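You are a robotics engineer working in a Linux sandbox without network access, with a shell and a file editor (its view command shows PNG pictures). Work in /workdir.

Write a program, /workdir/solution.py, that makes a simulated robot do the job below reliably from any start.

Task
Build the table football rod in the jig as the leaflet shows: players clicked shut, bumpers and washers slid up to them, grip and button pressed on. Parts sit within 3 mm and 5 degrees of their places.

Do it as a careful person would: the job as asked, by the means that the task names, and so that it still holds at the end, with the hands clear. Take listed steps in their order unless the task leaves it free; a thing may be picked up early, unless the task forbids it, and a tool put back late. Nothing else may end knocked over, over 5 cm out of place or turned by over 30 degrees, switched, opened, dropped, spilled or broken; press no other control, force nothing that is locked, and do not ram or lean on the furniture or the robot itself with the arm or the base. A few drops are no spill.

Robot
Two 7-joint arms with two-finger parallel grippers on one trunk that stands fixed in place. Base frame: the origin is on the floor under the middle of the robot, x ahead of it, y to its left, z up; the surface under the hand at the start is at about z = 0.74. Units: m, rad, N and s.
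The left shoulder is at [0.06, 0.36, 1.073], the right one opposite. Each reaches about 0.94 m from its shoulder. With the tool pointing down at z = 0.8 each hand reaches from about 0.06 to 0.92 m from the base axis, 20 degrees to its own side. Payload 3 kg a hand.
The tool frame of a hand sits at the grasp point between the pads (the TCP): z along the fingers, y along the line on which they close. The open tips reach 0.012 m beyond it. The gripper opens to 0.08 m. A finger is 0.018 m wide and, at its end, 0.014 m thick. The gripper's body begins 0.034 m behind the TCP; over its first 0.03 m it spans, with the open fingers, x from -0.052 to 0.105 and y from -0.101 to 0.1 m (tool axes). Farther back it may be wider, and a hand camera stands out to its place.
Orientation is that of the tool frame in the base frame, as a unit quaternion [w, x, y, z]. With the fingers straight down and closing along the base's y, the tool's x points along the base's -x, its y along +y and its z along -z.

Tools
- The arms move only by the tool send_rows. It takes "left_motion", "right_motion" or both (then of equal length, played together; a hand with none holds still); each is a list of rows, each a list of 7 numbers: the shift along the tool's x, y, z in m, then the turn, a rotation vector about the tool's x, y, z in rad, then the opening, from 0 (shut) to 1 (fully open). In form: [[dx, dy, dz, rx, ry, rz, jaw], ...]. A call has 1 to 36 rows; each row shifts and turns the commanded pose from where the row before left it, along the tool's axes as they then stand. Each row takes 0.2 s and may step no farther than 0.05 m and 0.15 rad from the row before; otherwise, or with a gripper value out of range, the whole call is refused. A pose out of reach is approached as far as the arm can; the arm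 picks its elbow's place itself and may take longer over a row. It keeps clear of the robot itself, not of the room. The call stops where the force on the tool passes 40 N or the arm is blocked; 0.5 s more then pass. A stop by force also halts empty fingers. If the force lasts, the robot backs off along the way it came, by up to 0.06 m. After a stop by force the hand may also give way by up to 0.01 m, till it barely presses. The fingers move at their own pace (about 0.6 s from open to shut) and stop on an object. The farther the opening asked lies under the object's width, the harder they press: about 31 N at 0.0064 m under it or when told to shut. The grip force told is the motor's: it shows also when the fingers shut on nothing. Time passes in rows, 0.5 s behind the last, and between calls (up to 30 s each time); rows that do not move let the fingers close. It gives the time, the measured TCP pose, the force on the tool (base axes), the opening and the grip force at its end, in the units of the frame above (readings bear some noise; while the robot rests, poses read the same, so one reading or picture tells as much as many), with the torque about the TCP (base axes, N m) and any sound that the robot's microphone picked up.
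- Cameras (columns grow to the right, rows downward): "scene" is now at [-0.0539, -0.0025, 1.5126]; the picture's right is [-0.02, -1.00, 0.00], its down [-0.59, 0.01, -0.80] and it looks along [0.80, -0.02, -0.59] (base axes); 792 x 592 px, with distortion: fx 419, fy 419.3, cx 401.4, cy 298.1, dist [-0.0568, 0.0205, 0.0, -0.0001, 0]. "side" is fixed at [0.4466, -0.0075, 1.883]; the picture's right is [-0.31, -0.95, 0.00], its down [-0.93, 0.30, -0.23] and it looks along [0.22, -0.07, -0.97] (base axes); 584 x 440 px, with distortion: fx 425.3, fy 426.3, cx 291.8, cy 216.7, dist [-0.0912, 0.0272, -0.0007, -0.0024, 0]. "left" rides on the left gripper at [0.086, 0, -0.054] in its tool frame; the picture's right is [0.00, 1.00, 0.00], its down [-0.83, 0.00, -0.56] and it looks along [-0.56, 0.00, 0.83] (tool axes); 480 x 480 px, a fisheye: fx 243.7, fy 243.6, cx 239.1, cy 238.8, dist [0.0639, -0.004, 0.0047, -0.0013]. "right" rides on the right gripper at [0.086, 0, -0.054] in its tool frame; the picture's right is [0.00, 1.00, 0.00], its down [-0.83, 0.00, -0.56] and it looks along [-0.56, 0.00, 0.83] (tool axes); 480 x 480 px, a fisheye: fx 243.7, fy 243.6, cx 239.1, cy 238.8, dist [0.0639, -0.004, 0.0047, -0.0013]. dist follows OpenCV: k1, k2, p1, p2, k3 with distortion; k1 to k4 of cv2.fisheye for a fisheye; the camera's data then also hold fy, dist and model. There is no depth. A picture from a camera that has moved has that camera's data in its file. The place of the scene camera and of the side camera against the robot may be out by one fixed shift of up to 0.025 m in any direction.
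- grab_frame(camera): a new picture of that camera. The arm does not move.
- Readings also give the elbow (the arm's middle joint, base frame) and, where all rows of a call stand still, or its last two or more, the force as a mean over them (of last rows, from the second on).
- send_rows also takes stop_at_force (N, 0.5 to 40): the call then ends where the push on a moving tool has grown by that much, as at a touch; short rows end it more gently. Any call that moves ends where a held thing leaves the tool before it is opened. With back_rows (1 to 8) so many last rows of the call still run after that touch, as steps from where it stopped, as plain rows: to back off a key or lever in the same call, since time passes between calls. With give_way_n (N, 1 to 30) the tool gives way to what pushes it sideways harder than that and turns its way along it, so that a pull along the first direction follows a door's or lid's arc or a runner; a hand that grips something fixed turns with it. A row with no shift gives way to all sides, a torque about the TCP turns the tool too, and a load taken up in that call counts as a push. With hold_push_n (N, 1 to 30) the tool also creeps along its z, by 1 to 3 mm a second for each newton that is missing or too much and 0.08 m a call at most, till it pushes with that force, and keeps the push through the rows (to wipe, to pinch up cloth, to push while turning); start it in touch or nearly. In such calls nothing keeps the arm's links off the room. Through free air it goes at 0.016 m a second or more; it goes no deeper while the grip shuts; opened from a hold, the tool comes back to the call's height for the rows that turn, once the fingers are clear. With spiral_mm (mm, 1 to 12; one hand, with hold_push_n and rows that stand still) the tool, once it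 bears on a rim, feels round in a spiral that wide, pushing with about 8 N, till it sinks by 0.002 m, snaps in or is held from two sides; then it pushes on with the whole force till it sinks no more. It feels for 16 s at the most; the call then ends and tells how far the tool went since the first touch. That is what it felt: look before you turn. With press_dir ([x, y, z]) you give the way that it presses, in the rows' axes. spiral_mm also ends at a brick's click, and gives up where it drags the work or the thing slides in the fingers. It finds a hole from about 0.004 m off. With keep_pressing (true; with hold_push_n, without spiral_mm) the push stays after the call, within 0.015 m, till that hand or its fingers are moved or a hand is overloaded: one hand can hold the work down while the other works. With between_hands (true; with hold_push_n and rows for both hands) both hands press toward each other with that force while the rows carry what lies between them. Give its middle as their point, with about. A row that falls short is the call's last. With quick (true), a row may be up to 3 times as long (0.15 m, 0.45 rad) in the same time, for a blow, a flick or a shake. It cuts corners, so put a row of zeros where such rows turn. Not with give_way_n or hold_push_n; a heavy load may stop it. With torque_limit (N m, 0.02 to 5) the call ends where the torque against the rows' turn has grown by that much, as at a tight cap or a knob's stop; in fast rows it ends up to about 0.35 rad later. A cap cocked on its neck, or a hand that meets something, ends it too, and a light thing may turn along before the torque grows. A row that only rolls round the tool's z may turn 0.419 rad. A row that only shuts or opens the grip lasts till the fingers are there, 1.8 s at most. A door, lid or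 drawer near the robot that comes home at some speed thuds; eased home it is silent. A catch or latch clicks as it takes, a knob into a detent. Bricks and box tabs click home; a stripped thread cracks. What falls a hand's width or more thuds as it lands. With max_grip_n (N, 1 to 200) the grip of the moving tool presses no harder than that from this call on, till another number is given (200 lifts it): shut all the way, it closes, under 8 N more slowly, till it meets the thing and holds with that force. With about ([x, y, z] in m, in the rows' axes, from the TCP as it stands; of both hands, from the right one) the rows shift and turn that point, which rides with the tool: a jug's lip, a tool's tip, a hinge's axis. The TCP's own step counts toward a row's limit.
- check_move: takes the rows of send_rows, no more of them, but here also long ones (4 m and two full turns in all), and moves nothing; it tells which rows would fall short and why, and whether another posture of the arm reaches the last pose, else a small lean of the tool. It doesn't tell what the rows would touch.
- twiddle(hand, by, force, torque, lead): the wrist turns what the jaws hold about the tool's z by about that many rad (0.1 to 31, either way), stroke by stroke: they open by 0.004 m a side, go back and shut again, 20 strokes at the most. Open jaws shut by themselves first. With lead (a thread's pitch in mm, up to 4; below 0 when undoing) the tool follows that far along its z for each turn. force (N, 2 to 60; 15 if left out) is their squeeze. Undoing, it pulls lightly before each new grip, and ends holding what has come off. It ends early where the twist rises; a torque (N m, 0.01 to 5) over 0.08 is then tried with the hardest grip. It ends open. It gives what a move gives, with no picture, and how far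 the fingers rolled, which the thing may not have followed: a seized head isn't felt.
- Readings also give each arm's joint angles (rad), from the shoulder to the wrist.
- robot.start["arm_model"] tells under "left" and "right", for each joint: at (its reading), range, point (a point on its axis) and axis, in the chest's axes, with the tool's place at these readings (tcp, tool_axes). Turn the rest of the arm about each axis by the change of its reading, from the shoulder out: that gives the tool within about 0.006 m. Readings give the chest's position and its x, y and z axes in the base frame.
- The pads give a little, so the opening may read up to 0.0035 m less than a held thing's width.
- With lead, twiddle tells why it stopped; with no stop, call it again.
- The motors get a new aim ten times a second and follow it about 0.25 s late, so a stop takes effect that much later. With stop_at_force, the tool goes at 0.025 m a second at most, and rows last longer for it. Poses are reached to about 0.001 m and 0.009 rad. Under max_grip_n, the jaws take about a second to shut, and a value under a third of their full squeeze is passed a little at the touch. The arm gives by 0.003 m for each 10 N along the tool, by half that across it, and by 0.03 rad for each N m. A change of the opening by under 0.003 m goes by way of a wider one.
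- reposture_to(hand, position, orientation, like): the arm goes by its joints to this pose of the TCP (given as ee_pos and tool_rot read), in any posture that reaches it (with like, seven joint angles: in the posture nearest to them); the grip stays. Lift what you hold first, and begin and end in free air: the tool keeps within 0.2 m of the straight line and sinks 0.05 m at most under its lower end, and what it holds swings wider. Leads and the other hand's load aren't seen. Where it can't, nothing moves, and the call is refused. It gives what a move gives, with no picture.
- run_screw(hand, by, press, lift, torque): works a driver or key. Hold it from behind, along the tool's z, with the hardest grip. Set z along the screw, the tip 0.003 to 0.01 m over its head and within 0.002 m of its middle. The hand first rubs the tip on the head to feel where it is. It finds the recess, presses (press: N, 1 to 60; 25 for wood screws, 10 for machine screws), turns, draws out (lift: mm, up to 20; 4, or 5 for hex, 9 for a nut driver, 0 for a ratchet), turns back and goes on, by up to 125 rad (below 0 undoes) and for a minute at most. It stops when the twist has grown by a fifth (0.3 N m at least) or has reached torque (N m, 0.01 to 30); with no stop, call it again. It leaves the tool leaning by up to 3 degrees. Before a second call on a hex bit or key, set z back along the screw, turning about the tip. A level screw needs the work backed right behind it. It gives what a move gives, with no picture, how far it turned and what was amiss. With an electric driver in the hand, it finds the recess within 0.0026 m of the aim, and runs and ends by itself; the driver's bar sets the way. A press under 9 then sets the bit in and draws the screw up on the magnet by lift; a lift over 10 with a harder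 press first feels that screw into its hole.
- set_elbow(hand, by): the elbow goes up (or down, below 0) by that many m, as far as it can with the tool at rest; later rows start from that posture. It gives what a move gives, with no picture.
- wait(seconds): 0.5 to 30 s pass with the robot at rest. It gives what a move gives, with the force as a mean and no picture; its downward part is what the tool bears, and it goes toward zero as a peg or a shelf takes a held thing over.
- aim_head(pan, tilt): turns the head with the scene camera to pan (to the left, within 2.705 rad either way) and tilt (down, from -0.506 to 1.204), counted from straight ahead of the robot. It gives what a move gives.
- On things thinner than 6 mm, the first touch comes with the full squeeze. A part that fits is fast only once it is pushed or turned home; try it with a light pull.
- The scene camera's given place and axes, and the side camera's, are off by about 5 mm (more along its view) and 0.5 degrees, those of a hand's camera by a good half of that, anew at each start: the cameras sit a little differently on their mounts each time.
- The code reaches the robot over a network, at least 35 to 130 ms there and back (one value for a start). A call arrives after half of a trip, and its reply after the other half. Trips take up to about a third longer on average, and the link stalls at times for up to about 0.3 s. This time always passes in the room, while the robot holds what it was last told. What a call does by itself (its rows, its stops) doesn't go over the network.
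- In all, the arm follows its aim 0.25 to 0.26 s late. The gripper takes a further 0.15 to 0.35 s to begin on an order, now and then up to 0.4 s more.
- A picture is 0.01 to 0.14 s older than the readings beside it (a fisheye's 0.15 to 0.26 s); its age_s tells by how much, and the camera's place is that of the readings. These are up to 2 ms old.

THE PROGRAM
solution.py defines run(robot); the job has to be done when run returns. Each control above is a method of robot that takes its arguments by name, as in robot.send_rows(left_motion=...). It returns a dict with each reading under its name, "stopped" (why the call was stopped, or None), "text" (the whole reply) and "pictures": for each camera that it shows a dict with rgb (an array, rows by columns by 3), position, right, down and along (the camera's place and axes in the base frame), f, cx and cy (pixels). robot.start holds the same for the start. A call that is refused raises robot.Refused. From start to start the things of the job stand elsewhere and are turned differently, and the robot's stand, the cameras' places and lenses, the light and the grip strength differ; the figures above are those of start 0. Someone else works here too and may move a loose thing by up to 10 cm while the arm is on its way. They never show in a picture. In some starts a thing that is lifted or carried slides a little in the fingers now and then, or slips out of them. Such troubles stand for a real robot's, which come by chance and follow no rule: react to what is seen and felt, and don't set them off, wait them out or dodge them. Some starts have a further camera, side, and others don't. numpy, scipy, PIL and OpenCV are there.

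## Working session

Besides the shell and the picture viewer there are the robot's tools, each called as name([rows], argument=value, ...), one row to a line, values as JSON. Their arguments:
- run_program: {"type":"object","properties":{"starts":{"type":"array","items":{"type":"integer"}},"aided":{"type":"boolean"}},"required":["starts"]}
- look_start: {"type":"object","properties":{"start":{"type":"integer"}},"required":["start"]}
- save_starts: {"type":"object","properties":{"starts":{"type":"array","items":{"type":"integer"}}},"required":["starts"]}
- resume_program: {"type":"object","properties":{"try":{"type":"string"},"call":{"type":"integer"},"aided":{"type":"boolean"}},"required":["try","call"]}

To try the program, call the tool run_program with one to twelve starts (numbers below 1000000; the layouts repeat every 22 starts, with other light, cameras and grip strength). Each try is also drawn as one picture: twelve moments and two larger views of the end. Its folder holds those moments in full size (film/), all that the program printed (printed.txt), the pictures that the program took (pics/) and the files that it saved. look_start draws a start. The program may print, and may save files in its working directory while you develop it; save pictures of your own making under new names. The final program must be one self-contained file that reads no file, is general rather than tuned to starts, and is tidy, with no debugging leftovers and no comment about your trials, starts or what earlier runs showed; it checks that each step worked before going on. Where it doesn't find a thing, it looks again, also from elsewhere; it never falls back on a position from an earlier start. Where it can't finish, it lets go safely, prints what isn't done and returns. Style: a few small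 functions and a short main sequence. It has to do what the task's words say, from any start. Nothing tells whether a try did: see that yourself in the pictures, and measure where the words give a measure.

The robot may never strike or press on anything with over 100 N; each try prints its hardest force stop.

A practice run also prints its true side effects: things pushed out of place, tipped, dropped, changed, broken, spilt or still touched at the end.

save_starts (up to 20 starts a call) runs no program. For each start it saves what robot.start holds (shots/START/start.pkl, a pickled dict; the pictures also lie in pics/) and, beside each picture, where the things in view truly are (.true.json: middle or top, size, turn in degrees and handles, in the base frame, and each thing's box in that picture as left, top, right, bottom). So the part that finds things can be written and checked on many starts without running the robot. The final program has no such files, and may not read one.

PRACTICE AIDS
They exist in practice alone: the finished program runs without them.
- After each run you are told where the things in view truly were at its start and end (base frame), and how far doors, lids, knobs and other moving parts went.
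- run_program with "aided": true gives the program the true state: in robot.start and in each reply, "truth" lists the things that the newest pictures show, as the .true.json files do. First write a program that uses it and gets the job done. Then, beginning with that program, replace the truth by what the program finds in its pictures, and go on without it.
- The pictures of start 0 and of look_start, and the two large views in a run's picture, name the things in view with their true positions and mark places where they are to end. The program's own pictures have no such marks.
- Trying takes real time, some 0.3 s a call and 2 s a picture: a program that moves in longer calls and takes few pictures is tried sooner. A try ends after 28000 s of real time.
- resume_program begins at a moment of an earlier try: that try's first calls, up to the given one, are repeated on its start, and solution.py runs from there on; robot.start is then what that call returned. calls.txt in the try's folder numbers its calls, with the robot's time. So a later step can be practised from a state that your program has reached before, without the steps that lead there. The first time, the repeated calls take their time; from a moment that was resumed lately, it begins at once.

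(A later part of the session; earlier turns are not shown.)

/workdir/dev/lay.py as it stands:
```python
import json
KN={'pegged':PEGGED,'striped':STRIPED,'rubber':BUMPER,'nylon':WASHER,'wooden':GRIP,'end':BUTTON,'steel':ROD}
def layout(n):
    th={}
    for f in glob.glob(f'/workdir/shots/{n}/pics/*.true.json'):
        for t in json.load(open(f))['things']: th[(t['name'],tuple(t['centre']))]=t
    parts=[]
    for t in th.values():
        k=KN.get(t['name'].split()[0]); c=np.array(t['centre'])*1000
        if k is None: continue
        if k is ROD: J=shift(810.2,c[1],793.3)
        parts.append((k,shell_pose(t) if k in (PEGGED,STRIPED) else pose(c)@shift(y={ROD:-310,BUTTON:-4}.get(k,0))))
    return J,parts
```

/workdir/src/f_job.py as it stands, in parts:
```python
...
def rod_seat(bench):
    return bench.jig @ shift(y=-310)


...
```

```bash
cd /workdir; cat src/d_plan.py src/e_bench.py; cat dev/log.py dev/off.py
```

```text
# ---------------------------------------------------------------- room for the gripper

FIXTURES = [((-100, -235, -53), (52, 235, -41)), ((-189, -200, -53), (-151, 200, -45)), ((82, -272, -53), (108, 272, -41)),
            *(((82, y - 10, -53), (108, y + 10, -14)) for y in (-256, 256)), *(((-92, y - 19, -53), (41, y + 19, -13)) for y in (-170, 0, 170))]


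def patch(xs, ys, zs, spacing=4):
    """Points on a slope that spans xs and runs from (ys[0], zs[0]) to (ys[1], zs[1])."""
    count = int(np.hypot(ys[1] - ys[0], zs[1] - zs[0]) / spacing) + 2
    return np.array([(x, y, z) for x in np.linspace(*xs, int((xs[1] - xs[0]) / spacing) + 2)
                     for y, z in zip(np.linspace(*ys, count), np.linspace(*zs, count))])


FINGER = np.vstack([patch((-9.5, 9.5), ys, zs) for ys, zs in (((0, 14), (12, 12)), ((14, 21), (12, -12)), ((21, 31), (-12, -28)))])
PALM = np.vstack([patch((-23, 23), (-102, 102), (-33, -33), 6), patch((-34, 34), (-102, 102), (-42, -42), 8),
                  patch((-54, 106), (-40, 40), (-43, -43), 8)])


@functools.lru_cache
def gripper(opening):
    """Points on the underside of the gripper, in the tool frame."""
    finger = FINGER + Y * opening / 2
    return np.vstack([finger, finger * [1, -1, 1], PALM])


def underside(kind, margin=0.0):
    (x0, y0, _), (x1, y1, _) = kind.low - margin, kind.high + margin
    return patch((x0, x1), (y0, y1), (kind.low[2],) * 2, 6)


class Relief:
    """The height of the table, the fixtures and some parts (kind, pose), with a margin round each."""

    def __init__(self, jig, parts):
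        self.table = jig[2, 3] - 53
        self.heights = np.full((1200, 2400), self.table, np.float32)
        blocks = [(jig, low, high) for low, high in FIXTURES] + [(T, kind.low, kind.high) for kind, T in parts]
        for corners in sorted((apply(T, list(itertools.product(*zip(low, high)))) for T, low, high in blocks), key=lambda c: c[:, 2].max()):
            hull = cv2.convexHull(np.round(corners[:, 1::-1] + [1200, 0]).astype(np.int32))
            cv2.fillConvexPoly(self.heights, hull, corners[:, 2].max())
            cv2.polylines(self.heights, [hull], True, corners[:, 2].max(), 2)

    def overlap(self, points):
        """By how much these points would have to rise to be clear."""
        x, y = np.clip(points[:, :2] + [0.5, 1200.5], 0, [1199, 2399]).astype(int).T
        return (self.heights[x, y] - points[:, 2]).max()

    def admits(self, arm, tool, opening):
        """Whether the arm reaches this pose and the gripper can come straight down to it."""
        return arm.stretch(tool) < 714 and self.overlap(apply(tool, gripper(opening))) < 0.5 and arm.reaches(tool)


# ---------------------------------------------------------------- ways to hold and move a part

Grasp = namedtuple('Grasp', 'cost tool width opening seats')
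Hop = namedtuple('Hop', 'cost arm grasp start end')


def shell_grasps(seating):
    """Across the torso at the place that leaves room in the jig, or across another limb only to move the shell."""
    return [Grasp(cost + abs(tilt) / 10 + yaw / 180 + (16 - room) / 4, hand(x, 0, abs(tilt) / 6 - 5.2, yaw, tilt) @ shift(z=-12), width,
                  width + room, cost == 0)
            for cost, x, width in ((0, seating, 34), (3, -34, 28), (4, 6, 34), (6, -78, 22), (7, 29, 23))
            for room in (16, 8) for yaw in (0, 180) for tilt in (0, 12, -12, 24, -24)]


def ring_grasps(along, width):
    return [Grasp(2 * (yaw < 0) + abs(pitch) / 5, shift(y=along) @ spin(X, pitch) @ hand(0, 0, 5.3, yaw), width, 46, True)
            for yaw in (90, -90) for pitch in (0, 7, -7)]


GRASPS = {PEGGED: shell_grasps(-12), STRIPED: shell_grasps(-19.5), BUMPER: ring_grasps(0, 30), WASHER: ring_grasps(-5, 30),
          GRIP: ring_grasps(15, 29), BUTTON: ring_grasps(-3.5, 26)}
ROLLS = [spin(Y, roll) for roll in (0, -5, 5, -9, 9, -14, 14, -20, 20)]


def holds(relief, ways, kind, path, turns=(0,)):
    """The hops, cheapest first, of those ways (arm, grasp) that have room all along a part's path. Round parts may be rolled."""
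    rolls = [np.eye(4)] if kind in SHELLS else ROLLS
    found = []
    for arm, grasp in ways:
        for (k, roll), turn in itertools.product(enumerate(rolls), turns):
            poses = [T @ spin(Z, turn) @ roll for T in path]
            if all(relief.admits(arm, T @ grasp.tool, grasp.opening) for T in poses):
                found.append(Hop(grasp.cost + k / 4 + max(arm.stretch(poses[-1] @ grasp.tool) - 680, 0) / 15, arm, grasp, poses[0], poses[-1]))
                break
    return sorted(found, key=lambda hop: hop.cost)


def cheapest(takes, puts):
    """The best hop that takes a part and puts it down with one arm and one grasp, or None."""
    hops = [put._replace(cost=take.cost + put.cost, start=take.start) for take in takes for put in puts
            if take.arm is put.arm and take.grasp is put.grasp]
    return min(hops, key=lambda hop: hop.cost, default=None)


def free_spots(bench, relief, kind, T, goal):
    """Places on the bare table where a part could lie, as (detour, pose), the shortest detour first."""
    spots, foot = [], underside(kind, 15)
    for x, y, turn in itertools.product(range(545, 800, 20), range(-720, 721, 40), range(0, 360, 45)):
        spot = pose((x, y, relief.table - kind.low[2]), Z * turn)
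        if relief.overlap(apply(spot, foot)) < 1 and bench.is_bare(apply(spot, foot)):
            spots.append((norm((spot - T)[:3, 3]) + norm((spot - goal)[:3, 3]), spot))
    return sorted(spots, key=lambda spot: spot[0])


def relay(bench, relief, kind, takes, puts):
    """The best hop to a place on the table from which one of the hops puts can be made, or None."""
    best, ways = None, [(arm, hop.grasp) for arm in bench.arms for hops in (takes, puts) for hop in [h for h in hops if h.arm is arm][:4]]
    for detour, spot in free_spots(bench, relief, kind, takes[0].start, puts[0].end):
        if best and 2 * (takes[0].cost + puts[0].cost) + detour / 100 > best.cost:
            break
        there = holds(relief, ways, kind, [spot])
        first, second = cheapest(takes, there), cheapest(there, puts)
        if first and second and (not best or first.cost + second.cost + detour / 100 < best.cost):
            best = first._replace(cost=first.cost + second.cost + detour / 100)
    return best


def drag(bench, relief, kind, T):
    """A hop on which the shut fingers press on a shell and slide it to where it can be gripped, or None."""
    presses = [Grasp(0, inv(T) @ hand(*apply(T, (x, 0, 6.5 + lean / 5)), yaw, lean) @ shift(z=-12), 0, 0, False)
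               for lean in (0, 12) for x in (-10, -34, 8) for yaw in (0, 90, -90, 45, -45)]
    body = underside(kind)[abs(underside(kind)[:, 1]) < 12]
    for distance, turn in itertools.product(range(30, 181, 30), heading(T) + np.arange(0, 360, 15)):
        path = [moved(T, d * spin(Z, turn)[:3, 0]) for d in np.linspace(0, distance, 7)]
        if max(relief.overlap(apply(P, body)) for P in path[1:]) < 3 and bench.is_bare(apply(path[-1], body)):
            if any(hop.cost < 2 for hop in holds(relief, itertools.product(bench.arms, GRASPS[kind][:10]), kind, path[-1:])):
                for press, arm in itertools.product(presses, bench.arms):
                    if all(relief.admits(arm, P @ press.tool, 0) for P in path):
                        return Hop(0, arm, press, T, path[-1])
    return None


def route(bench, part, path, later=()):
    """The next hop that brings a part towards the path into its seat, and whether it is the last.

    later are parts (kind, pose) that will be in the way by the time it is seated.
    """
    kind, now, then = part.kind, bench.relief(part), bench.relief(part, later)
    ways, turns = list(itertools.product(bench.arms, GRASPS[kind])), (0, 180) if kind in (BUMPER, WASHER) else (0,)
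    takes = holds(now, ways, kind, [part.pose], turns)
    puts = [hop for hop in holds(then, ways, kind, path) if hop.grasp.seats]
    last = cheapest(holds(then, ways, kind, [part.pose], turns), puts)
    hop = last or (takes and puts and relay(bench, then, kind, takes, puts)) or (kind in SHELLS and drag(bench, now, kind, part.pose))
    if not hop:
        raise Trouble(f'there is no room to handle the {kind.name}')
    return hop, hop is last


# ---------------------------------------------------------------- the bench

LOOKOUTS = [[(700, 170, 1000, 0), (700, 500, 1000, 0)], [(750, 100, 950, -150), (740, 420, 950, -150), (620, 40, 930, 0), (620, 330, 930, 0)]]
NEST_VIEWS = (0, 25, 0, 90), (50, 16, 15, 60), (-70, 0, -15, 60), (-130, 20, 20, 70), (-180, 5, 0, 50)


class Part:
    """A part as last seen. Once it is mounted it is neither looked for nor lifted again."""

    def __init__(self, kind, T):
        self.kind, self.pose, self.mounted = kind, T, False


class Bench:
    """The arms, the jig and the parts."""

    def __init__(self, robot):
        self.arms = self.right, self.left = Arm(robot, 'right'), Arm(robot, 'left')
        self.jig, self.parts, self.views, self.bare = None, [], [], None

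    def loose(self, kind):
        return [part for part in self.parts if part.kind is kind and not part.mounted]

    def others(self, part=None):
        return [(p.kind, p.pose) for p in self.parts if p is not part and all(p is not arm.load for arm in self.arms)]

    def relief(self, without=None, later=()):
        return Relief(self.jig, [*self.others(without), *later])

    def is_bare(self, points):
        """Whether the last survey showed the table, or a shell lying on it, at all these points."""
        x, y = np.clip((points[:, :2] - [400, -900]) / 5 + 0.5, 0, [119, 359]).astype(int).T
        return self.bare[x, y].all()

    def rested(self, kind, T):
        """A measured pose, made exact where the part plainly lies flat on the table or along the jig."""
        if kind is ROD and abs(wrap(heading(T) - heading(self.jig))) < 8:
            return pose(T[:3, 3], Z * heading(self.jig))
        level = pose((*T[:2, 3], self.jig[2, 3] - 46.5), Z * heading(T))
        return level if kind in SHELLS and close(T, level, 3.5, 3) else T

    def travel(self, goals):
        """Takes hands to their goals, high enough over everything, after parking the other hand."""
        for arm in self.arms:
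            if arm not in goals and not close(arm.aim, parked(arm), 30, 30):
                self.glide({arm: parked(arm)})
        self.glide(goals)

    def glide(self, goals):
        rise = 0
        for arm, path in leg({arm: arm.aim for arm in goals}, goals, 15).items():
            if self.jig is not None and not close(raised(arm.aim, (goals[arm] - arm.aim)[2, 3]), goals[arm], 8, 8):
                points = np.vstack([gripper(arm.width), apply(arm.held, underside(arm.load.kind)) if arm.load else gripper(arm.opening)])
                rise = max(rise, self.relief().overlap(np.vstack([apply(T, points) for T in [arm.aim] + path])) + (15 if arm.load else 35))
        detour = [{arm: raised(arm.aim, rise) for arm in goals}, {arm: raised(goal, rise) for arm, goal in goals.items()}]
        go(*detour[:2 * int(rise > 0)], goals, rest=1)

    def look_round(self, lookouts):
        """Pictures of the table from both hands, which take turns in the middle."""
        views = []
        for pair in zip(lookouts, lookouts[::-1]):
            self.travel({arm: hand(x, y * arm.side, z, yaw * arm.side) for arm, (x, y, z, yaw) in zip(self.arms, pair)})
            views += [View(arm) for arm in self.arms]
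        return views

    def find_jig(self):
        """Finds the jig, and from close views of its nests also how the cameras sit on the hands."""
        for lookouts in LOOKOUTS:
            self.views += self.look_round(lookouts)
            for T in search(JIG, self.views, 740, 1):
                self.jig, views = pose(T[:3, 3], Z * heading(T)), []
                for arm, (yaw, lean, roll, back) in itertools.product(self.arms, NEST_VIEWS):
                    nest = self.jig @ shift(-25, 170 * arm.side, -13) @ spin(X, roll * arm.side)
                    self.travel({arm: nest @ hand(yaw=yaw * arm.side, lean=lean) @ shift(z=-back)})
                    views.append(View(arm))
                self.jig, share = fit(jig_outline, views, self.jig, [10, 10, 10, 0.02, 0.02, 2], (12, 9, 6, 4, 3, 2, 2, 2), calibrate=self.arms)
                if share > 0.6:
                    return self.take_stock()
        raise Trouble('the jig was not found')

    def take_stock(self):
        """Finds the loose parts in the survey's pictures. A part that has not moved keeps its closer measurement."""
        table, before = self.jig[2, 3] - 53, self.parts
        self.parts = [part for part in before if part.mounted]
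        for kind, count in KIT.items():
            for T in search(kind, self.views, table, count - sum(part.kind is kind for part in self.parts), self.others()):
                same = [part for part in before if part.kind is kind and close(part.pose, T, 4, 4)]
                self.parts.append(same[0] if same else Part(kind, self.rested(kind, T)))
        cells = np.moveaxis(np.mgrid[400:1000:5, -900:900:5, table:table + 1], 0, -1)[:, :, 0]
        self.bare = np.any([view.shades_at(cells)[BLUE] > 0.3 for view in self.views]
                           + [inside(kind, T, cells, 15) for kind, T in self.others() if kind in SHELLS], 0)

    def survey(self):
        """Looks over the whole table, and again from elsewhere if a part is missing."""
        self.views = []
        for lookouts in LOOKOUTS:
            self.views += self.look_round(lookouts)
            self.take_stock()
            if len(self.parts) == sum(KIT.values()):
                return

    def locate(self, part, views):
        """Measures a part in close pictures."""
        tilt = 2 if part.kind in SHELLS else 0.3
        T, share = refit(part.kind, views, part.pose, [5, 5, 4, tilt, tilt, 0.05 if part.kind is ROD else 6])
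        if share < part.kind.least:
            raise Trouble(f'the {part.kind.name} is not where it was expected')
        part.pose = self.rested(part.kind, T)


def parked(arm):
    return hand(480, 480 * arm.side, 1000)



# ---- debug layer (not part of the final program)
import pickle, time as _time
np.set_printoptions(precision=1, suppress=True, linewidth=200)
DBG = False
_views, _log, _calls, _t0 = [0], open('log.txt', 'w'), [0], _time.time()
def vec(T): return np.r_[T[:3, 3], turn_of(T)]
def log(*a): print(*a, file=_log, flush=True)
_print = print
def print(*a, **k):
    _print(*a, **k)
    if 'file' not in k: log('##', *a)
_view_init = View.__init__
class _Cam:
    def __init__(self, robot): self.robot = robot
    def grab_frame(self, camera):
        self.reply = self.robot.grab_frame(camera=camera); return self.reply
_truth = [None]
def _logged_view(self, arm):
    robot = arm.robot; arm.robot = cam = _Cam(robot)
    _view_init(self, arm); arm.robot = robot; _calls[0] += 1
    pic = dict(cam.reply['pictures'][arm.name])
    for k in (arm.name + '_ee_pos', arm.name + '_tool_rot', arm.name + '_width'): pic[k] = arm.reply[k]
    pic['truth'], pic['hand'], pic['mount'], pic['held'] = cam.reply.get('truth'), arm.name, arm.mount, arm.held
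    self.name, self.truth = f'v{_views[0]:03d}', pic['truth']; _views[0] += 1
    pic['rgb'] = cv2.imencode('.png', np.asarray(pic['rgb']))[1]
    pickle.dump(pic, open(self.name + '.pkl', 'wb'))
View.__init__ = _logged_view
_play = play
def play(paths, **o):
    cut = _play(paths, **o); _calls[0] += (len(next(iter(paths.values()))) + 35) // 36
    for a in paths:
        heard = a.reply['text'].partition('heard:')[2].split('\n')[0]
        if cut or o or heard:
            log(f'   c{_calls[0]} t{a.reply["time_s"]:.0f}', a.name[0], a.pose[:3, 3], f'w{a.width:.1f} F', a.force, {k[:6]: v for k, v in o.items() if k != 'press_dir'}, ('STOP' if 'as much as was asked' in cut else cut[:260]) if cut else '', heard[:60])
    return cut
def _err(kind, T, view):
    if not view.truth: return ''
    c = apply(T, (kind.low + kind.high) / 2); m = [t for t in view.truth if kind.name.split()[0] in t['name']]
    if not m: return 'no truth'
    m = min(m, key=lambda t: norm(np.array(t['centre']) * 1000 - c)); e = c - np.array(m['centre']) * 1000; e[2] += 2.5 * (kind is PEGGED)
    return f'err {e} ' + (f'{wrap(heading(T) - m["yaw"] - 90):.1f}' if kind in SHELLS else '') + f' tilt {m.get("tilt")}'
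_refit, _search, _in_search = refit, search, [0]
def refit(kind, views, guess, slack, axes=np.eye(3)):
    T, q = _refit(kind, views, guess, slack, axes)
    if not _in_search[0]:
        log('  fit', kind.name[:6], [v.name for v in views], f'q{q:.2f}', T[:3, 3], 'd', np.r_[(T - guess)[:3, 3] @ axes, turn_of(T @ inv(guess)) @ axes], _err(kind, T, views[-1]))
        pickle.dump((kind.name, [v.name for v in views], guess, slack, axes, T, q), open('fits.pkl', 'ab'))
    return T, q
def search(kind, views, table, count, known=()):
    _in_search[0] = 1; F = _search(kind, views, table, count, known); _in_search[0] = 0
    if count: log('  search', kind.name[:6], views[0].name, len(views), len(F), '/', count, *[np.r_[T[:3, 3], heading(T)].round() for T in F])
    return F
_route, _last = route, [None]
def route(bench, part, path, later=()):
    hop, last = _route(bench, part, path, later); _last[0] = hop, last; return hop, last
def _wrap(name, before=None, after=None):
    f = globals()[name]
    def g(*a, **k):
        if before: before(*a, **k)
        r = f(*a, **k)
        if after: after(r, *a, **k)
        return r
    globals()[name] = g
def _hop(*a):
    if _last[0]:
        h, last = _last[0]; log('  hop', h.arm.name, 'last' if last else 'via', f'cost {h.cost:.1f} open {h.grasp.opening}', h.arm.split(h.start @ h.grasp.tool).round(), '->', h.arm.split(h.end @ h.grasp.tool).round())
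_wrap('take', _hop); _wrap('slide', _hop)
_wrap('lower', None, lambda r, *a: log(f'  gap {r:.1f}'))
_wrap('persist', lambda b, what, *a: log(f'== {what} (call {_calls[0]}, real {_time.time() - _t0:.0f}s)'))
_wrap('leaflet', lambda b: (log('jig', vec(b.jig), *[vec(inv(CAMERA) @ a.mount) for a in b.arms]), pickle.dump((b.jig, {a.name: a.mount for a in b.arms}), open('cal.pkl', 'wb'))))
# offline helpers
import sys, pickle, glob, numpy as np, cv2
np.set_printoptions(precision=2, suppress=True, linewidth=170)
for f in sorted(glob.glob('/workdir/src/[a-f]_*.py')): exec(compile(open(f).read(), f, 'exec'))
class FakeArm(Arm):
    def __init__(self, name):
        self.name, self.mount, self.robot, self.load = name, CAMERA, self, None
        self.side = 1 if name == 'left' else -1; self.shoulder = np.array([60, 360 * self.side, 1073.])
    def grab_frame(self, camera): return {'pictures': {camera: self.pic}}
ARMS = {h: FakeArm(h) for h in ('left', 'right')}
def mkview(pic, rd, h):
    a = ARMS[h]; a.pic = pic; w, x, y, z = rd[h + '_tool_rot']
    a.pose = pose(1000 * np.array(rd[h + '_ee_pos']), np.degrees(Rotation.from_quat([x, y, z, w]).as_rotvec())); a.width = rd[h + '_width'] * 1000
    v = View(a); v.truth = pic.get('truth'); return v
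def old(f, h):
    p = pickle.load(open('/workdir/runs/' + f + '.pkl', 'rb')); v = mkview(p, p, h); v.name = f; return v
def olds(pat, h): return [old(f[14:-4], h) for f in sorted(glob.glob('/workdir/runs/' + pat + '.pkl'))]
def vec(T): return np.r_[T[:3, 3], turn_of(T)]
def draw(view, outline, T, sc=4, pad=20, reach=2, size=None):
    P, uv, n, c = view.edges(outline, T)
    if not len(P): return np.zeros((10, 10, 3), np.uint8)
    m, ok = view.misses(uv, n, c, reach)
    lo = np.maximum(uv.min(0) - pad, 0).astype(int); hi = np.minimum(uv.max(0) + pad, 479).astype(int)
    if size: sc = size / max(hi - lo)
    im = cv2.resize(view.rgb[lo[1]:hi[1], lo[0]:hi[0], ::-1].astype(np.uint8), None, fx=sc, fy=sc, interpolation=cv2.INTER_CUBIC)
    for u, k, o in zip(uv, m, ok):
        cv2.circle(im, tuple(((u - lo + .5) * sc - .5).round().astype(int)), 1, (0, 255, 0) if o and abs(k) < 1 else (0, 255, 255) if o else (255, 0, 255), -1)
    cv2.putText(im, getattr(view, 'name', '')[-14:], (2, 12), 0, 0.45, (255, 255, 255), 1)
    return im
def tile(ims, cols, out='/tmp/a.png'):
    H = max(i.shape[0] for i in ims); W = max(i.shape[1] for i in ims); rows = (len(ims) + cols - 1) // cols
    M = np.zeros((rows * H, cols * W, 3), np.uint8)
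    for k, i in enumerate(ims): M[k // cols * H:k // cols * H + i.shape[0], k % cols * W:k % cols * W + i.shape[1]] = i
    cv2.imwrite(out, M)
def cal0():
    for a in ARMS.values(): a.mount = CAMERA
    vs = olds('007_start0/rn?', 'right') + olds('007_start0/ln?', 'left')
    return fit(jig_outline, vs, shift(810, -130, 793), [10, 10, 10, .02, .02, 2], (12, 9, 6, 4, 3, 2, 2, 2), calibrate=list(ARMS.values()))[0]
def new(f):
    p = pickle.load(open('/workdir/runs/' + f + '.pkl', 'rb')); p['rgb'] = cv2.imdecode(p['rgb'], 1)
    v = mkview(p, p, p['hand']); v.name = f; v.mount0 = p['mount']; return v
def news(run, ks): return [new(f'{run}/v{k:03d}') for k in ks]
def at_height(T, z): return raised(T, z - T[2, 3])
def truth_of(views):
    out = {}
    for v in views:
        for t in v.truth or []: out[(t['name'], tuple(np.round(t['centre'], 2)))] = t
    return list(out.values())
def shell_pose(t):
    return at_height(shift(*np.array(t['centre']) * 1000) @ spin(Z, t['yaw'] + 90) @ shift(22.5), 746.8)
def shot(n):
    import json
    s = pickle.load(open(f'/workdir/shots/{n}/start.pkl', 'rb')); vs = []
    for h in 'right', 'left':
        p = s['pictures'][h]; v = mkview(p, s, h); v.name = f'shot{n}{h}'
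        v.truth = [t for f in glob.glob(f'/workdir/shots/{n}/pics/*.true.json') for t in json.load(open(f))['things']]; vs.append(v)
    return vs
DBG=False
def loadcal(s):
    J, m = pickle.load(open(f'/tmp/cal{s}.pkl', 'rb'))
    for h in m: ARMS[h].mount = m[h]
    return J
```

```bash
cd /workdir; head -75 runs/016_start1/log.txt | cut -c1-170; ls runs/016_start1 runs/016_start1/film
```

```text
  search jig v000 4 1 / 1 [ 809. -130.  795.    0.]
  search pegged v000 4 3 / 3 [ 838.  217.  745. -100.] [638. 197. 746.  56.] [669. 305. 746.  17.]
  search stripe v000 4 3 / 3 [ 730. -534.  745.  -25.] [ 582. -209.  746.  -88.] [ 876. -479.  746.  -19.]
  search rod v000 4 1 / 1 [ 905. -441.  776.    1.]
  search grip v000 4 1 / 1 [ 642. -101.  764.   -1.]
  search bumper v000 4 2 / 2 [ 639. -265.  762.    0.] [639.   5. 762.   0.]
  search washer v000 4 2 / 2 [642.  56. 763.  -1.] [ 642. -315.  762.    3.]
  search button v000 4 1 / 1 [ 642. -203.  761.    1.]
jig [ 810.2 -129.6  793.3    0.     0.     0. ] [ 0.  -0.4  3.1 -0.1  0.1 -0. ] [-1.9  2.2 -3.  -0.4  0.2 -0.1]
== right pegged shell (call 28, real 117s)
  fit pegged ['v014'] q1.00 [636.9 198.2 746.5] d [-0.7  0.8 -0.3  0.6  0.4 -0.1] err [ 0.   0.1 -0.1] 0.1 tilt 0
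  fit pegged ['v014', 'v015'] q1.00 [636.9 198.1 746.6] d [-0.  -0.  -0.2  0.   0.1  0.1] err [ 0.1 -0.   0.2] 0.3 tilt 0
  hop right last cost 2.1 open 50 [630. 188. 754.   0.  -0.   0.  56.] -> [ 798. -300.  794.    0.    0.   -0.    0.]
   c36 t84 r [631.  188.7 753.7] w49.8 F [ 0.2  0.7 -0.5] {'stop_a': 6}  
   c38 t88 r [630.4 188.8 779.4] w33.4 F [-0.6 -0.2 -0.4] {'stop_a': 10}  
  fit pegged ['v016'] q0.85 [ 809.5 -301.5  818.4] d [-0.1 -0.2  0.2 -0.5 -0.5  0. ] err [-0.5  0.3  0.8] 0.3 tilt 0
   c45 t99 r [ 800.  -299.3  794.1] w33.4 F [0.1 0.7 0.3] {'stop_a': 5} STOP 
  gap 0.2
  fit pegged ['v017', 'v018'] q0.86 [ 810.7 -299.3  786.4] d [ 0.5  0.3 -0.4  1.2  0.  -0.2] err [-0.3 -0.3 -0.1] -0.2 tilt 0
== middle pegged shell (call 50, real 190s)
  fit pegged ['v019'] q1.00 [668.5 305.7 746.5] d [-0.4  0.6 -0.4  0.9 -0.8 -0. ] err [ 0.5 -0.  -0.4] -0.0 tilt 0
  fit pegged ['v019', 'v020'] q1.00 [668.1 305.8 746.8] d [-0.5  0.1  0.   1.6 -0.1  0. ] err [0.1 0.1 0.1] -0.0 tilt 0
  hop left via cost 5.5 open 50 [657. 302. 754.   0.  -0.   0.  17.] -> [633. 120. 754.   0.  -0.   0.  -0.]
   c60 t119 l [656.2 303.8 752.5] w50.2 F [-0.3 -0.2  0.3] {'stop_a': 6}  
   c62 t123 l [656.9 304.3 777.8] w33.7 F [-0.9  0.3  0.1] {'stop_a': 10}  
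  fit pegged ['v021'] q0.88 [642.5 120.5 774.8] d [ 0.3  1.9  0.1  0.5 -0.6 -0.6] err [-0.5  0.4 -0. ] 0.4 tilt 1
   c69 t132 l [634.4 119.8 753. ] w33.7 F [0.5 0.7 1. ] {'stop_a': 5} STOP 
  gap 0.1
  fit pegged ['v022'] q1.00 [645.9 119.9 746.5] d [-0.2 -0.1 -0.3  0.9 -0.1 -0.1] err [-0.1  0.  -0. ] -0.2 tilt 0
  fit pegged ['v022', 'v023'] q1.00 [645.9 119.8 746.5] d [ 0.  -0.2 -0.3  0.8  0.1  0.1] err [-0.1 -0.2  0.1] -0.2 tilt 0
  hop right last cost 0.6 open 50 [634. 120. 754.  -0.  -0.   0.  -0.] -> [ 798. -130.  794.    0.    0.   -0.    0.]
   c80 t152 r [634.4 120.1 755.7] w50.4 F [0.5 0.3 0.4] {'stop_a': 6}  
   c82 t156 r [632.7 120.  779.4] w33.4 F [ 0.2 -0.1 -0.3] {'stop_a': 10}  
  fit pegged ['v024'] q0.82 [ 812.2 -127.5  821. ] d [ 0.1  0.6  0.3  0.1 -0.2 -0.1] err [0.2 0.4 0.3] 0.2 tilt 0
   c87 t164 r [ 797.3 -131.3  798.2] w33.4 F [-0.1  2.8  0.7] {'stop_a': 5} STOP 
  gap 3.1
   c88 t172 r [ 799.1 -128.8  795. ] w33.4 F [0.2 0.  0.6] {'hold_p': 4, 'spiral': 3} stopped in row 3 (right hand): it sank and bears again, or is held from two sides; t
  fit pegged ['v025', 'v026'] q0.89 [ 810.6 -128.6  786.4] d [ 0.4  1.  -0.4  0.4 -0.   0.5] err [-0.4  0.2 -0.1] -0.5 tilt 0
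== left pegged shell (call 93, real 322s)
  fit pegged ['v027'] q1.00 [837.  216.9 747.1] d [-1.5  0.   0.2 -0.8 -0.4 -0.1] err [-0.1  0.6  0.3] 0.2 tilt 0
  fit pegged ['v027', 'v028'] q0.97 [837. 217. 747.] d [ 0.1  0.1  0.1 -0.4 -0.6 -0. ] err [-0.   0.7  0.3] 0.2 tilt 0
  hop left last cost 4.8 open 50 [ 840.  231.  755.  -12.    2.    0. -100.] -> [796.  40. 795.   0. -12.   0.   0.]
   c103 t194 l [839.3 230.1 754.2] w50.3 F [ 0.6  0.2 -0.4] {'stop_a': 6}  
   c105 t198 l [839.3 229.7 779.7] w33.3 F [ 0.5  0.  -0.1] {'stop_a': 10}  
  fit pegged ['v029'] q0.76 [807.3  39.6 817.8] d [-0.1  0.1  0.2  0.6 -0.5 -0.1] err [-0.7  0.7  0.1] -0.3 tilt 0
   c110 t208 l [796.5  41.1 794.6] w33.3 F [-0.4 -0.4  0.9] {'stop_a': 5} STOP 
  gap 0.2
  fit pegged ['v030', 'v031'] q0.92 [809.3  41.2 787. ] d [-0.9  0.9  0.1  0.1 -0.1  0.4] err [-0.7  0.1  0.4] 0.4 tilt 0
== room for the rod (call 115, real 386s)
  fit stripe ['v032'] q0.98 [ 875.4 -478.4  746.3] d [-0.8  0.1 -0.5  0.2 -0.2  0.1] err [-0.3  0.1  0.3] -0.2 tilt 0
  fit stripe ['v032', 'v033'] q0.96 [ 875.4 -478.4  746.3] d [ 0.   0.  -0.5  0.1 -0.4  0. ] err [-0.3  0.1  0.2] -0.2 tilt 0
  hop right via cost 7.5 open 50 [ 855. -471.  755.   -4.  -11.    0.  -19.] -> [ 723. -440.  755.    0.  -12.    0.    0.]
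   c125 t229 r [ 855.5 -473.   754.9] w50.2 F [ 0.5  0.2 -0.8] {'stop_a': 6}  
   c127 t233 r [ 855.4 -474.3  780.2] w33.2 F [0.3 0.  0.1] {'stop_a': 10}  
  fit stripe ['v034'] q0.87 [ 741.4 -441.2  778.6] d [ 0.7 -1.5  0.2 -0.1 -0.1 -0.3] err [-0.6 -0.3 -0.5] 0.2 tilt 0
   c134 t242 r [ 725.  -440.5  755.3] w33.2 F [-0.9 -1.6  0.7] {'stop_a': 5} STOP 
  gap -0.4
== rod (call 136, real 445s)
  fit rod ['v035'] q0.94 [ 904.9 -440.6  778.2] d [-0.4  0.   1.7 -0.1 -0.  -0. ] err [-0.2 -0.6  0.8]  tilt 90
  fit rod ['v035', 'v036'] q0.95 [ 905.  -440.3  777.1] d [ 0.2  0.3 -1.1  0.1  0.  -0. ] err [-0.1 -0.3  0.9]  tilt 90
  hop right last cost 0.0 open 50 [ 725. -440.  754.    0.   -0.    0.    0.] -> [ 791. -130.  807.    0.    0.   -0.    0.]
   c145 t259 r [ 906.1 -413.8  779.7] w30.0 F [-0.3 -0.1  0.2] {'stop_a': 6}  
   c145 t259 l [903.3 189.3 780.2] w30.4 F [0.4 0.1 0. ] {'stop_a': 6}  
   c147 t263 r [ 903.7 -414.   804.9] w13.5 F [ 0.8  3.5 -2.1] {'stop_a': 10}  
   c147 t263 l [903.9 188.8 804. ] w13.5 F [-1.  -3.  -0.7] {'stop_a': 10}  
  fit rod ['v037'] q0.88 [ 810.9 -440.3  818.1] d [ 0.9 -0.7 -0.9 -0.   0.6 -0.2] err [ 0.9 -1.4 -2.2]  tilt 90
   c154 t272 r [ 810.5 -411.7  806.1] w13.5 F [ 0.9  2.3 -0.2] {'stop_a': 6} STOP 
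   c154 t272 l [808.2 191.4 808.2] w13.5 F [ 1.  -2.8  0.1] {'stop_a': 6} STOP 
  gap 11.6
## rod: the pegs have not found the holes in the rod
   c156 t277 r [ 905.2 -412.5  778.4] w13.4 F [-0.8  4.  -1.4] {'stop_a': 5} STOP 
   c156 t277 l [902.7 190.7 780.2] w13.5 F [ 1.5 -2.3  0.2] {'stop_a': 5} STOP 
  search stripe v038 4 3 / 3 [ 730. -534.  745.  -25.] [ 746. -441.  746.    0.] [ 581. -209.  746.  -88.]
  search rod v038 4 1 / 1 [ 906. -440.  777.   -0.]
  search grip v038 4 1 / 1 [ 643. -101.  762.    0.]
runs/016_start1:
cal.pkl
calls.txt
film
film.png
fits.pkl
log.txt
pics
printed.txt
solution.py
v000.pkl
v001.pkl
v002.pkl
v003.pkl
v004.pkl
v005.pkl
v006.pkl
v007.pkl
v008.pkl
v009.pkl
v010.pkl
v011.pkl
v012.pkl
v013.pkl
v014.pkl
v015.pkl
v016.pkl
v017.pkl
v018.pkl
v019.pkl
v020.pkl
v021.pkl
v022.pkl
v023.pkl
v024.pkl
v025.pkl
v026.pkl
v027.pkl
v028.pkl
v029.pkl
v030.pkl
v031.pkl
v032.pkl
v033.pkl
v034.pkl
v035.pkl
v036.pkl
v037.pkl
v038.pkl
v039.pkl
v040.pkl
v041.pkl
v042.pkl
v043.pkl
v044.pkl
v045.pkl
v046.pkl
v047.pkl
v048.pkl
v049.pkl
v050.pkl
v051.pkl
v052.pkl
v053.pkl
v054.pkl
v055.pkl
v056.pkl
v057.pkl
v058.pkl
v059.pkl
v060.pkl
v061.pkl
v062.pkl
v063.pkl
v064.pkl
v065.pkl
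v066.pkl
v067.pkl
v068.pkl
v069.pkl
v070.pkl
v071.pkl

runs/016_start1/film:
00_0s.png
01_25s.png
02_49s.png
03_86s.png
04_114s.png
05_145s.png
06_174s.png
07_221s.png
08_274s.png
09_342s.png
10_440s.png
11_559s.png
```

```bash
cd /workdir; ls dev; grep -n -i "rod" dev/e6.py | head -30; cat dev/e10.py | head -90
```

```text
ba.py
base.py
build.sh
dbg.py
e1.py
e10.py
e11.py
e2.py
e3.py
e4.py
e5.py
e6.py
e7.py
e8.py
e9.py
fitdev.py
geo.py
lay.py
log.py
m0.npy
m2.py
m_nest.py
mont.py
mount_left.npy
mount_right.npy
off.py
p1_motion.py
roundfit.py
shellfit.py
t1.py
t10.py
t11.py
t2.py
t3.py
t4.py
t5.py
t6.py
t7.py
t8.py
t9.py
Y0 = -129.7
def pick(a, G, opening=50):
    a.opening = opening
    move({a: at_height(a.aim, max(0.88, a.aim[2,3]))}, {a: at_height(G, 0.88)}, {a: moved(G, Z*0.025)}, rest=2)
    settle({a: moved(G, Z*0.025)})
    move({a: moved(a.aim, -Z*0.025)}, step=10, rest=1, stop_at_force=8); say(a, 'at', G)
    set_jaws([a], 0); say(a, 'shut', G)
    move({a: at_height(a.aim, 0.79)}, step=10, stop_at_force=10); say(a, 'up')
    move({a: at_height(a.aim, 0.83)}, step=20, rest=3)
def spiral(a, d, name, push=10):
    cut = move({a: moved(a.aim, d * 0.016)}, step=2, stop_at_force=3); say(a, name + ' touch')
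    play({a: [a.aim] * 3}, hold_push_n=push, spiral_mm=5, press_dir=(a.aim[:3, :3].T @ d).tolist()); say(a, name + ' spiral'); print(a.reply['stopped'])
def run(robot):
    resumed(robot)
    L, R = Arm(robot, 'left'), Arm(robot, 'right')
    a = R; end = Y0 - 370
    move({R: tool(650, -420, 950, 90)})
    def on(y, g, dx=0, dz=0): return shift(810.2 + dx, y, 793.3 + dz) @ g
    for name, x, y, half, seat, off, dx, dz in ('bumper', 639, 135, 12, 199, 0, 0, 3.5), ('washer', 641.3, 186, 3.5, 214.5, 3, -3, -3):
        g = tool(0, -off, 5, 90)
        pick(a, shift(x, -130 - y, 763.3) @ spin(Y, -4) @ g, 46)
        pre = on(end - half - 8, g, dx, dz); move({a: at_height(pre, 0.83)}, {a: pre}, rest=2); settle({a: pre}); snap(a, name + '1')
        spiral(a, Y, name, 6)
        G = on(Y0 - seat + 5, g)
        move({a: on(max(a.aim[1, 3] * 1000 + off, end + 10), g)}, {a: G}, step=5, stop_at_force=6); say(a, 'along', G)
        set_jaws([a], 46)
        if name == 'washer':
            show(snap(a, name + '3'), name, 'bumper')
            move({a: moved(a.aim, -Y * 0.016)}, step=10); set_jaws([a], 19); say(a, 'fork')
            move({a: moved(a.aim, Y * 0.016)}, step=2, stop_at_force=4); say(a, 'pushed')
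            move({a: moved(a.aim, -Y * 0.006)}, step=5); set_jaws([a], 46)
        move({a: a.aim @ shift(0, 0, -40)}, {a: at_height(a.aim, 0.88)}, rest=2); show(snap(a, name + '4'), 'bumper', 'washer', 'rod')
    g = tool(0, 15, 5, 90)
    pick(a, shift(641, -100, 762.8) @ spin(Y, -2) @ g, 46)
    pre = on(end - 56, g, 2, -2); move({a: at_height(pre, 0.83)}, {a: pre}, rest=2); settle({a: pre}); snap(a, 'g1')
    spiral(a, Y, 'grip', 10)
    move({a: on(end + 4, g)}, step=3, stop_at_force=12); say(a, 'grip on')
    set_jaws([a], 46); ye = a.pose[1, 3] * 1000 - 15 - 48
    move({a: a.aim @ shift(0, 0, -40)}, {a: at_height(a.aim, 0.88)}, rest=2); show(snap(a, 'g4'), 'grip', 'rod')
    move({a: tool(810, ye, 840, 90)}, rest=3); snap(a, 'g5')
    move({a: tool(830, ye + 30, 850, 30)}, rest=3); snap(a, 'g6')
    g = tool(0, -3, 5.5, 90)
    pick(a, shift(641, -203.2, 761.3) @ g, 42)
    pre = on(ye - 22, g); move({a: at_height(pre, 0.83)}, {a: pre}, rest=2); settle({a: pre}); snap(a, 'c1')
    spiral(a, Y, 'button', 10); show(snap(a, 'c2'), 'button', 'grip', 'rod')
    set_jaws([a], 46)
    move({a: moved(a.aim, -Y * 0.02)}, step=10); set_jaws([a], 0); show(snap(a, 'c3'), 'button', 'grip', 'rod')
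    move({a: moved(a.aim, Y * 0.02)}, step=2, stop_at_force=15); say(a, 'pushed')
    move({a: moved(a.aim, -Y * 0.01)}, step=5); set_jaws([a], 46)
    move({a: a.aim @ shift(0, 0, -40)}, rest=2); show(snap(a, 'c4'), 'button', 'grip', 'rod')
    move({a: tool(830, ye + 10, 850, 30)}, rest=3); snap(a, 'c5')
    move({a: tool(790, ye, 850, 170)}, rest=3); snap(a, 'c6')
```

View /workdir/runs/016_start1/film/08_274s.png

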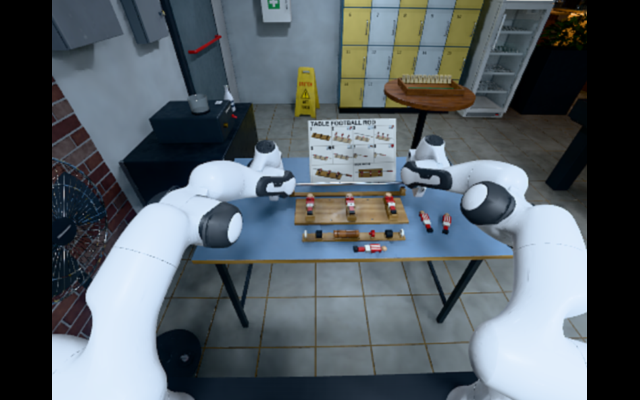

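```bash
cd /workdir; sed -i 's/return bench.jig @ shift(y=-310)/return bench.jig @ shift(y=-345)/' src/f_job.py; cat dev/build.sh; sh dev/build.sh; cat dev/t10.py | head -60; timeout 500 python dev/t10.py 2>&1 | tail -30
```

```text
#!/bin/sh
cd /workdir; cat src/[a-z]_*.py dev/log.py > solution.py; python3 -m pyflakes solution.py 2>/dev/null; python3 -c "import ast;ast.parse(open('solution.py').read())"
exec(open('/workdir/dev/off.py').read()); exec(open('/workdir/dev/lay.py').read())
import time
def fake(J,parts):
    b=Bench.__new__(Bench); b.arms=b.right,b.left=ARMS['right'],ARMS['left']; b.jig=J; b.parts=[Part(*p) for p in parts]
    x,y=np.mgrid[400:1000:5,-900:900:5]; b.bare=(x>512)&(abs(y-J[1,3])<590); return b
def desc(h,last): return f"{h.arm.name[0].upper() if last else h.arm.name[0]}{'D' if not h.grasp.width else ''}{h.cost:.0f}"+('' if last else f'>{h.end[0,3]:.0f},{h.end[1,3]:.0f},{heading(h.end):.0f}')
def sim(b):
    out=[]
    for what,f,*a in leaflet(b):
        if f is seat_rod:
            r=b.loose(ROD)[0]; out.append('rod'+str([int(norm(turn_of(rod_grasp(b,x,r)@spin(Z,-90*x.side)@DOWN))) for x in b.arms])); r.pose=rod_seat(b); r.mounted=True; continue
        if f is clear_rod_ends:
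            later=[(ROD,rod_seat(b))]+[(STRIPED,raised(s,-13)) for s in a[0]]
            for p in b.loose(STRIPED):
                for _ in range(4):
                    h,last=route(b,p,a[0][1:2],later)
                    if not last: out.append('st:'+desc(h,last)); p.pose=h.end
            continue
        path=[a[1]] if f is seat_shell else [a[1]@shift(y=-a[2]),a[1]]
        p=handiest(b,a[0],path); s=''
        for _ in range(5):
            h,last=route(b,p,path); s+=desc(h,last)+' '; p.pose=h.end
            if last: break
        p.pose=a[1]; p.mounted=True; out.append(s.strip())
    return '|'.join(out)
if __name__=='__main__':
  for n in map(int,sys.argv[1:]):
    t=time.time()
    try: print(n,sim(fake(*layout(n))),round(time.time()-t))
    except Trouble as e: print(n,e)
```

```bash
cd /workdir; nproc; (for n in 0 2 3 7 9 11 13 19; do echo $n; done) | xargs -P 4 -n 1 timeout 400 python dev/t10.py 2>&1 | cut -c1-260
```

```text
2
2 R4|l6>645,120,0 R1|l7>785,160,0 L3|st:rD0>837,-432,90|st:r6>745,-480,0|rod[20, 25]|R0|R2|R6|R0|L3|R0|L3|R0|R1 10
3 R2|l7>645,120,0 R1|L3|st:r5>745,-520,90|rod[20, 25]|R0|R0|R4|R0|L3|R0|L3|R0|R1 10
7 l7>625,120,0 R0|l6>625,160,45 R0|l20>745,120,0 L4|rod[20, 29]|R0|R0|r11>725,-480,0 R3|R0|L4|R0|L3|R0|R2 14
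0 R2|l5>645,120,0 R1|L3|st:r4>725,-480,45|rod[20, 25]|R0|R0|r13>565,-240,-90 L2|R0|L3|R0|L3|R0|R1 15
11 R0|l5>645,120,0 R1|L3|st:r22>625,-400,45|rod[20, 25]|R0|R0|R4|R0|L3|R0|L3|R0|R1 10
13 R0|R3|L3|st:r5>745,-440,0|rod[20, 25]|R0|R0|R4|R0|L3|R0|L3|R0|R1 7
9 l8>565,240,90 R2|L2|L0|st:r10>565,-120,-90|rod[25, 20]|R1|L1|r7>585,-200,-90 L0|R2|L0|R1|L0|R0|R0 12
19 l8>585,160,180 R0|L7|L1|st:r5>745,-440,0|rod[20, 20]|R0|R1|R7|R0|L2|R0|L2|R0|R0 8
```

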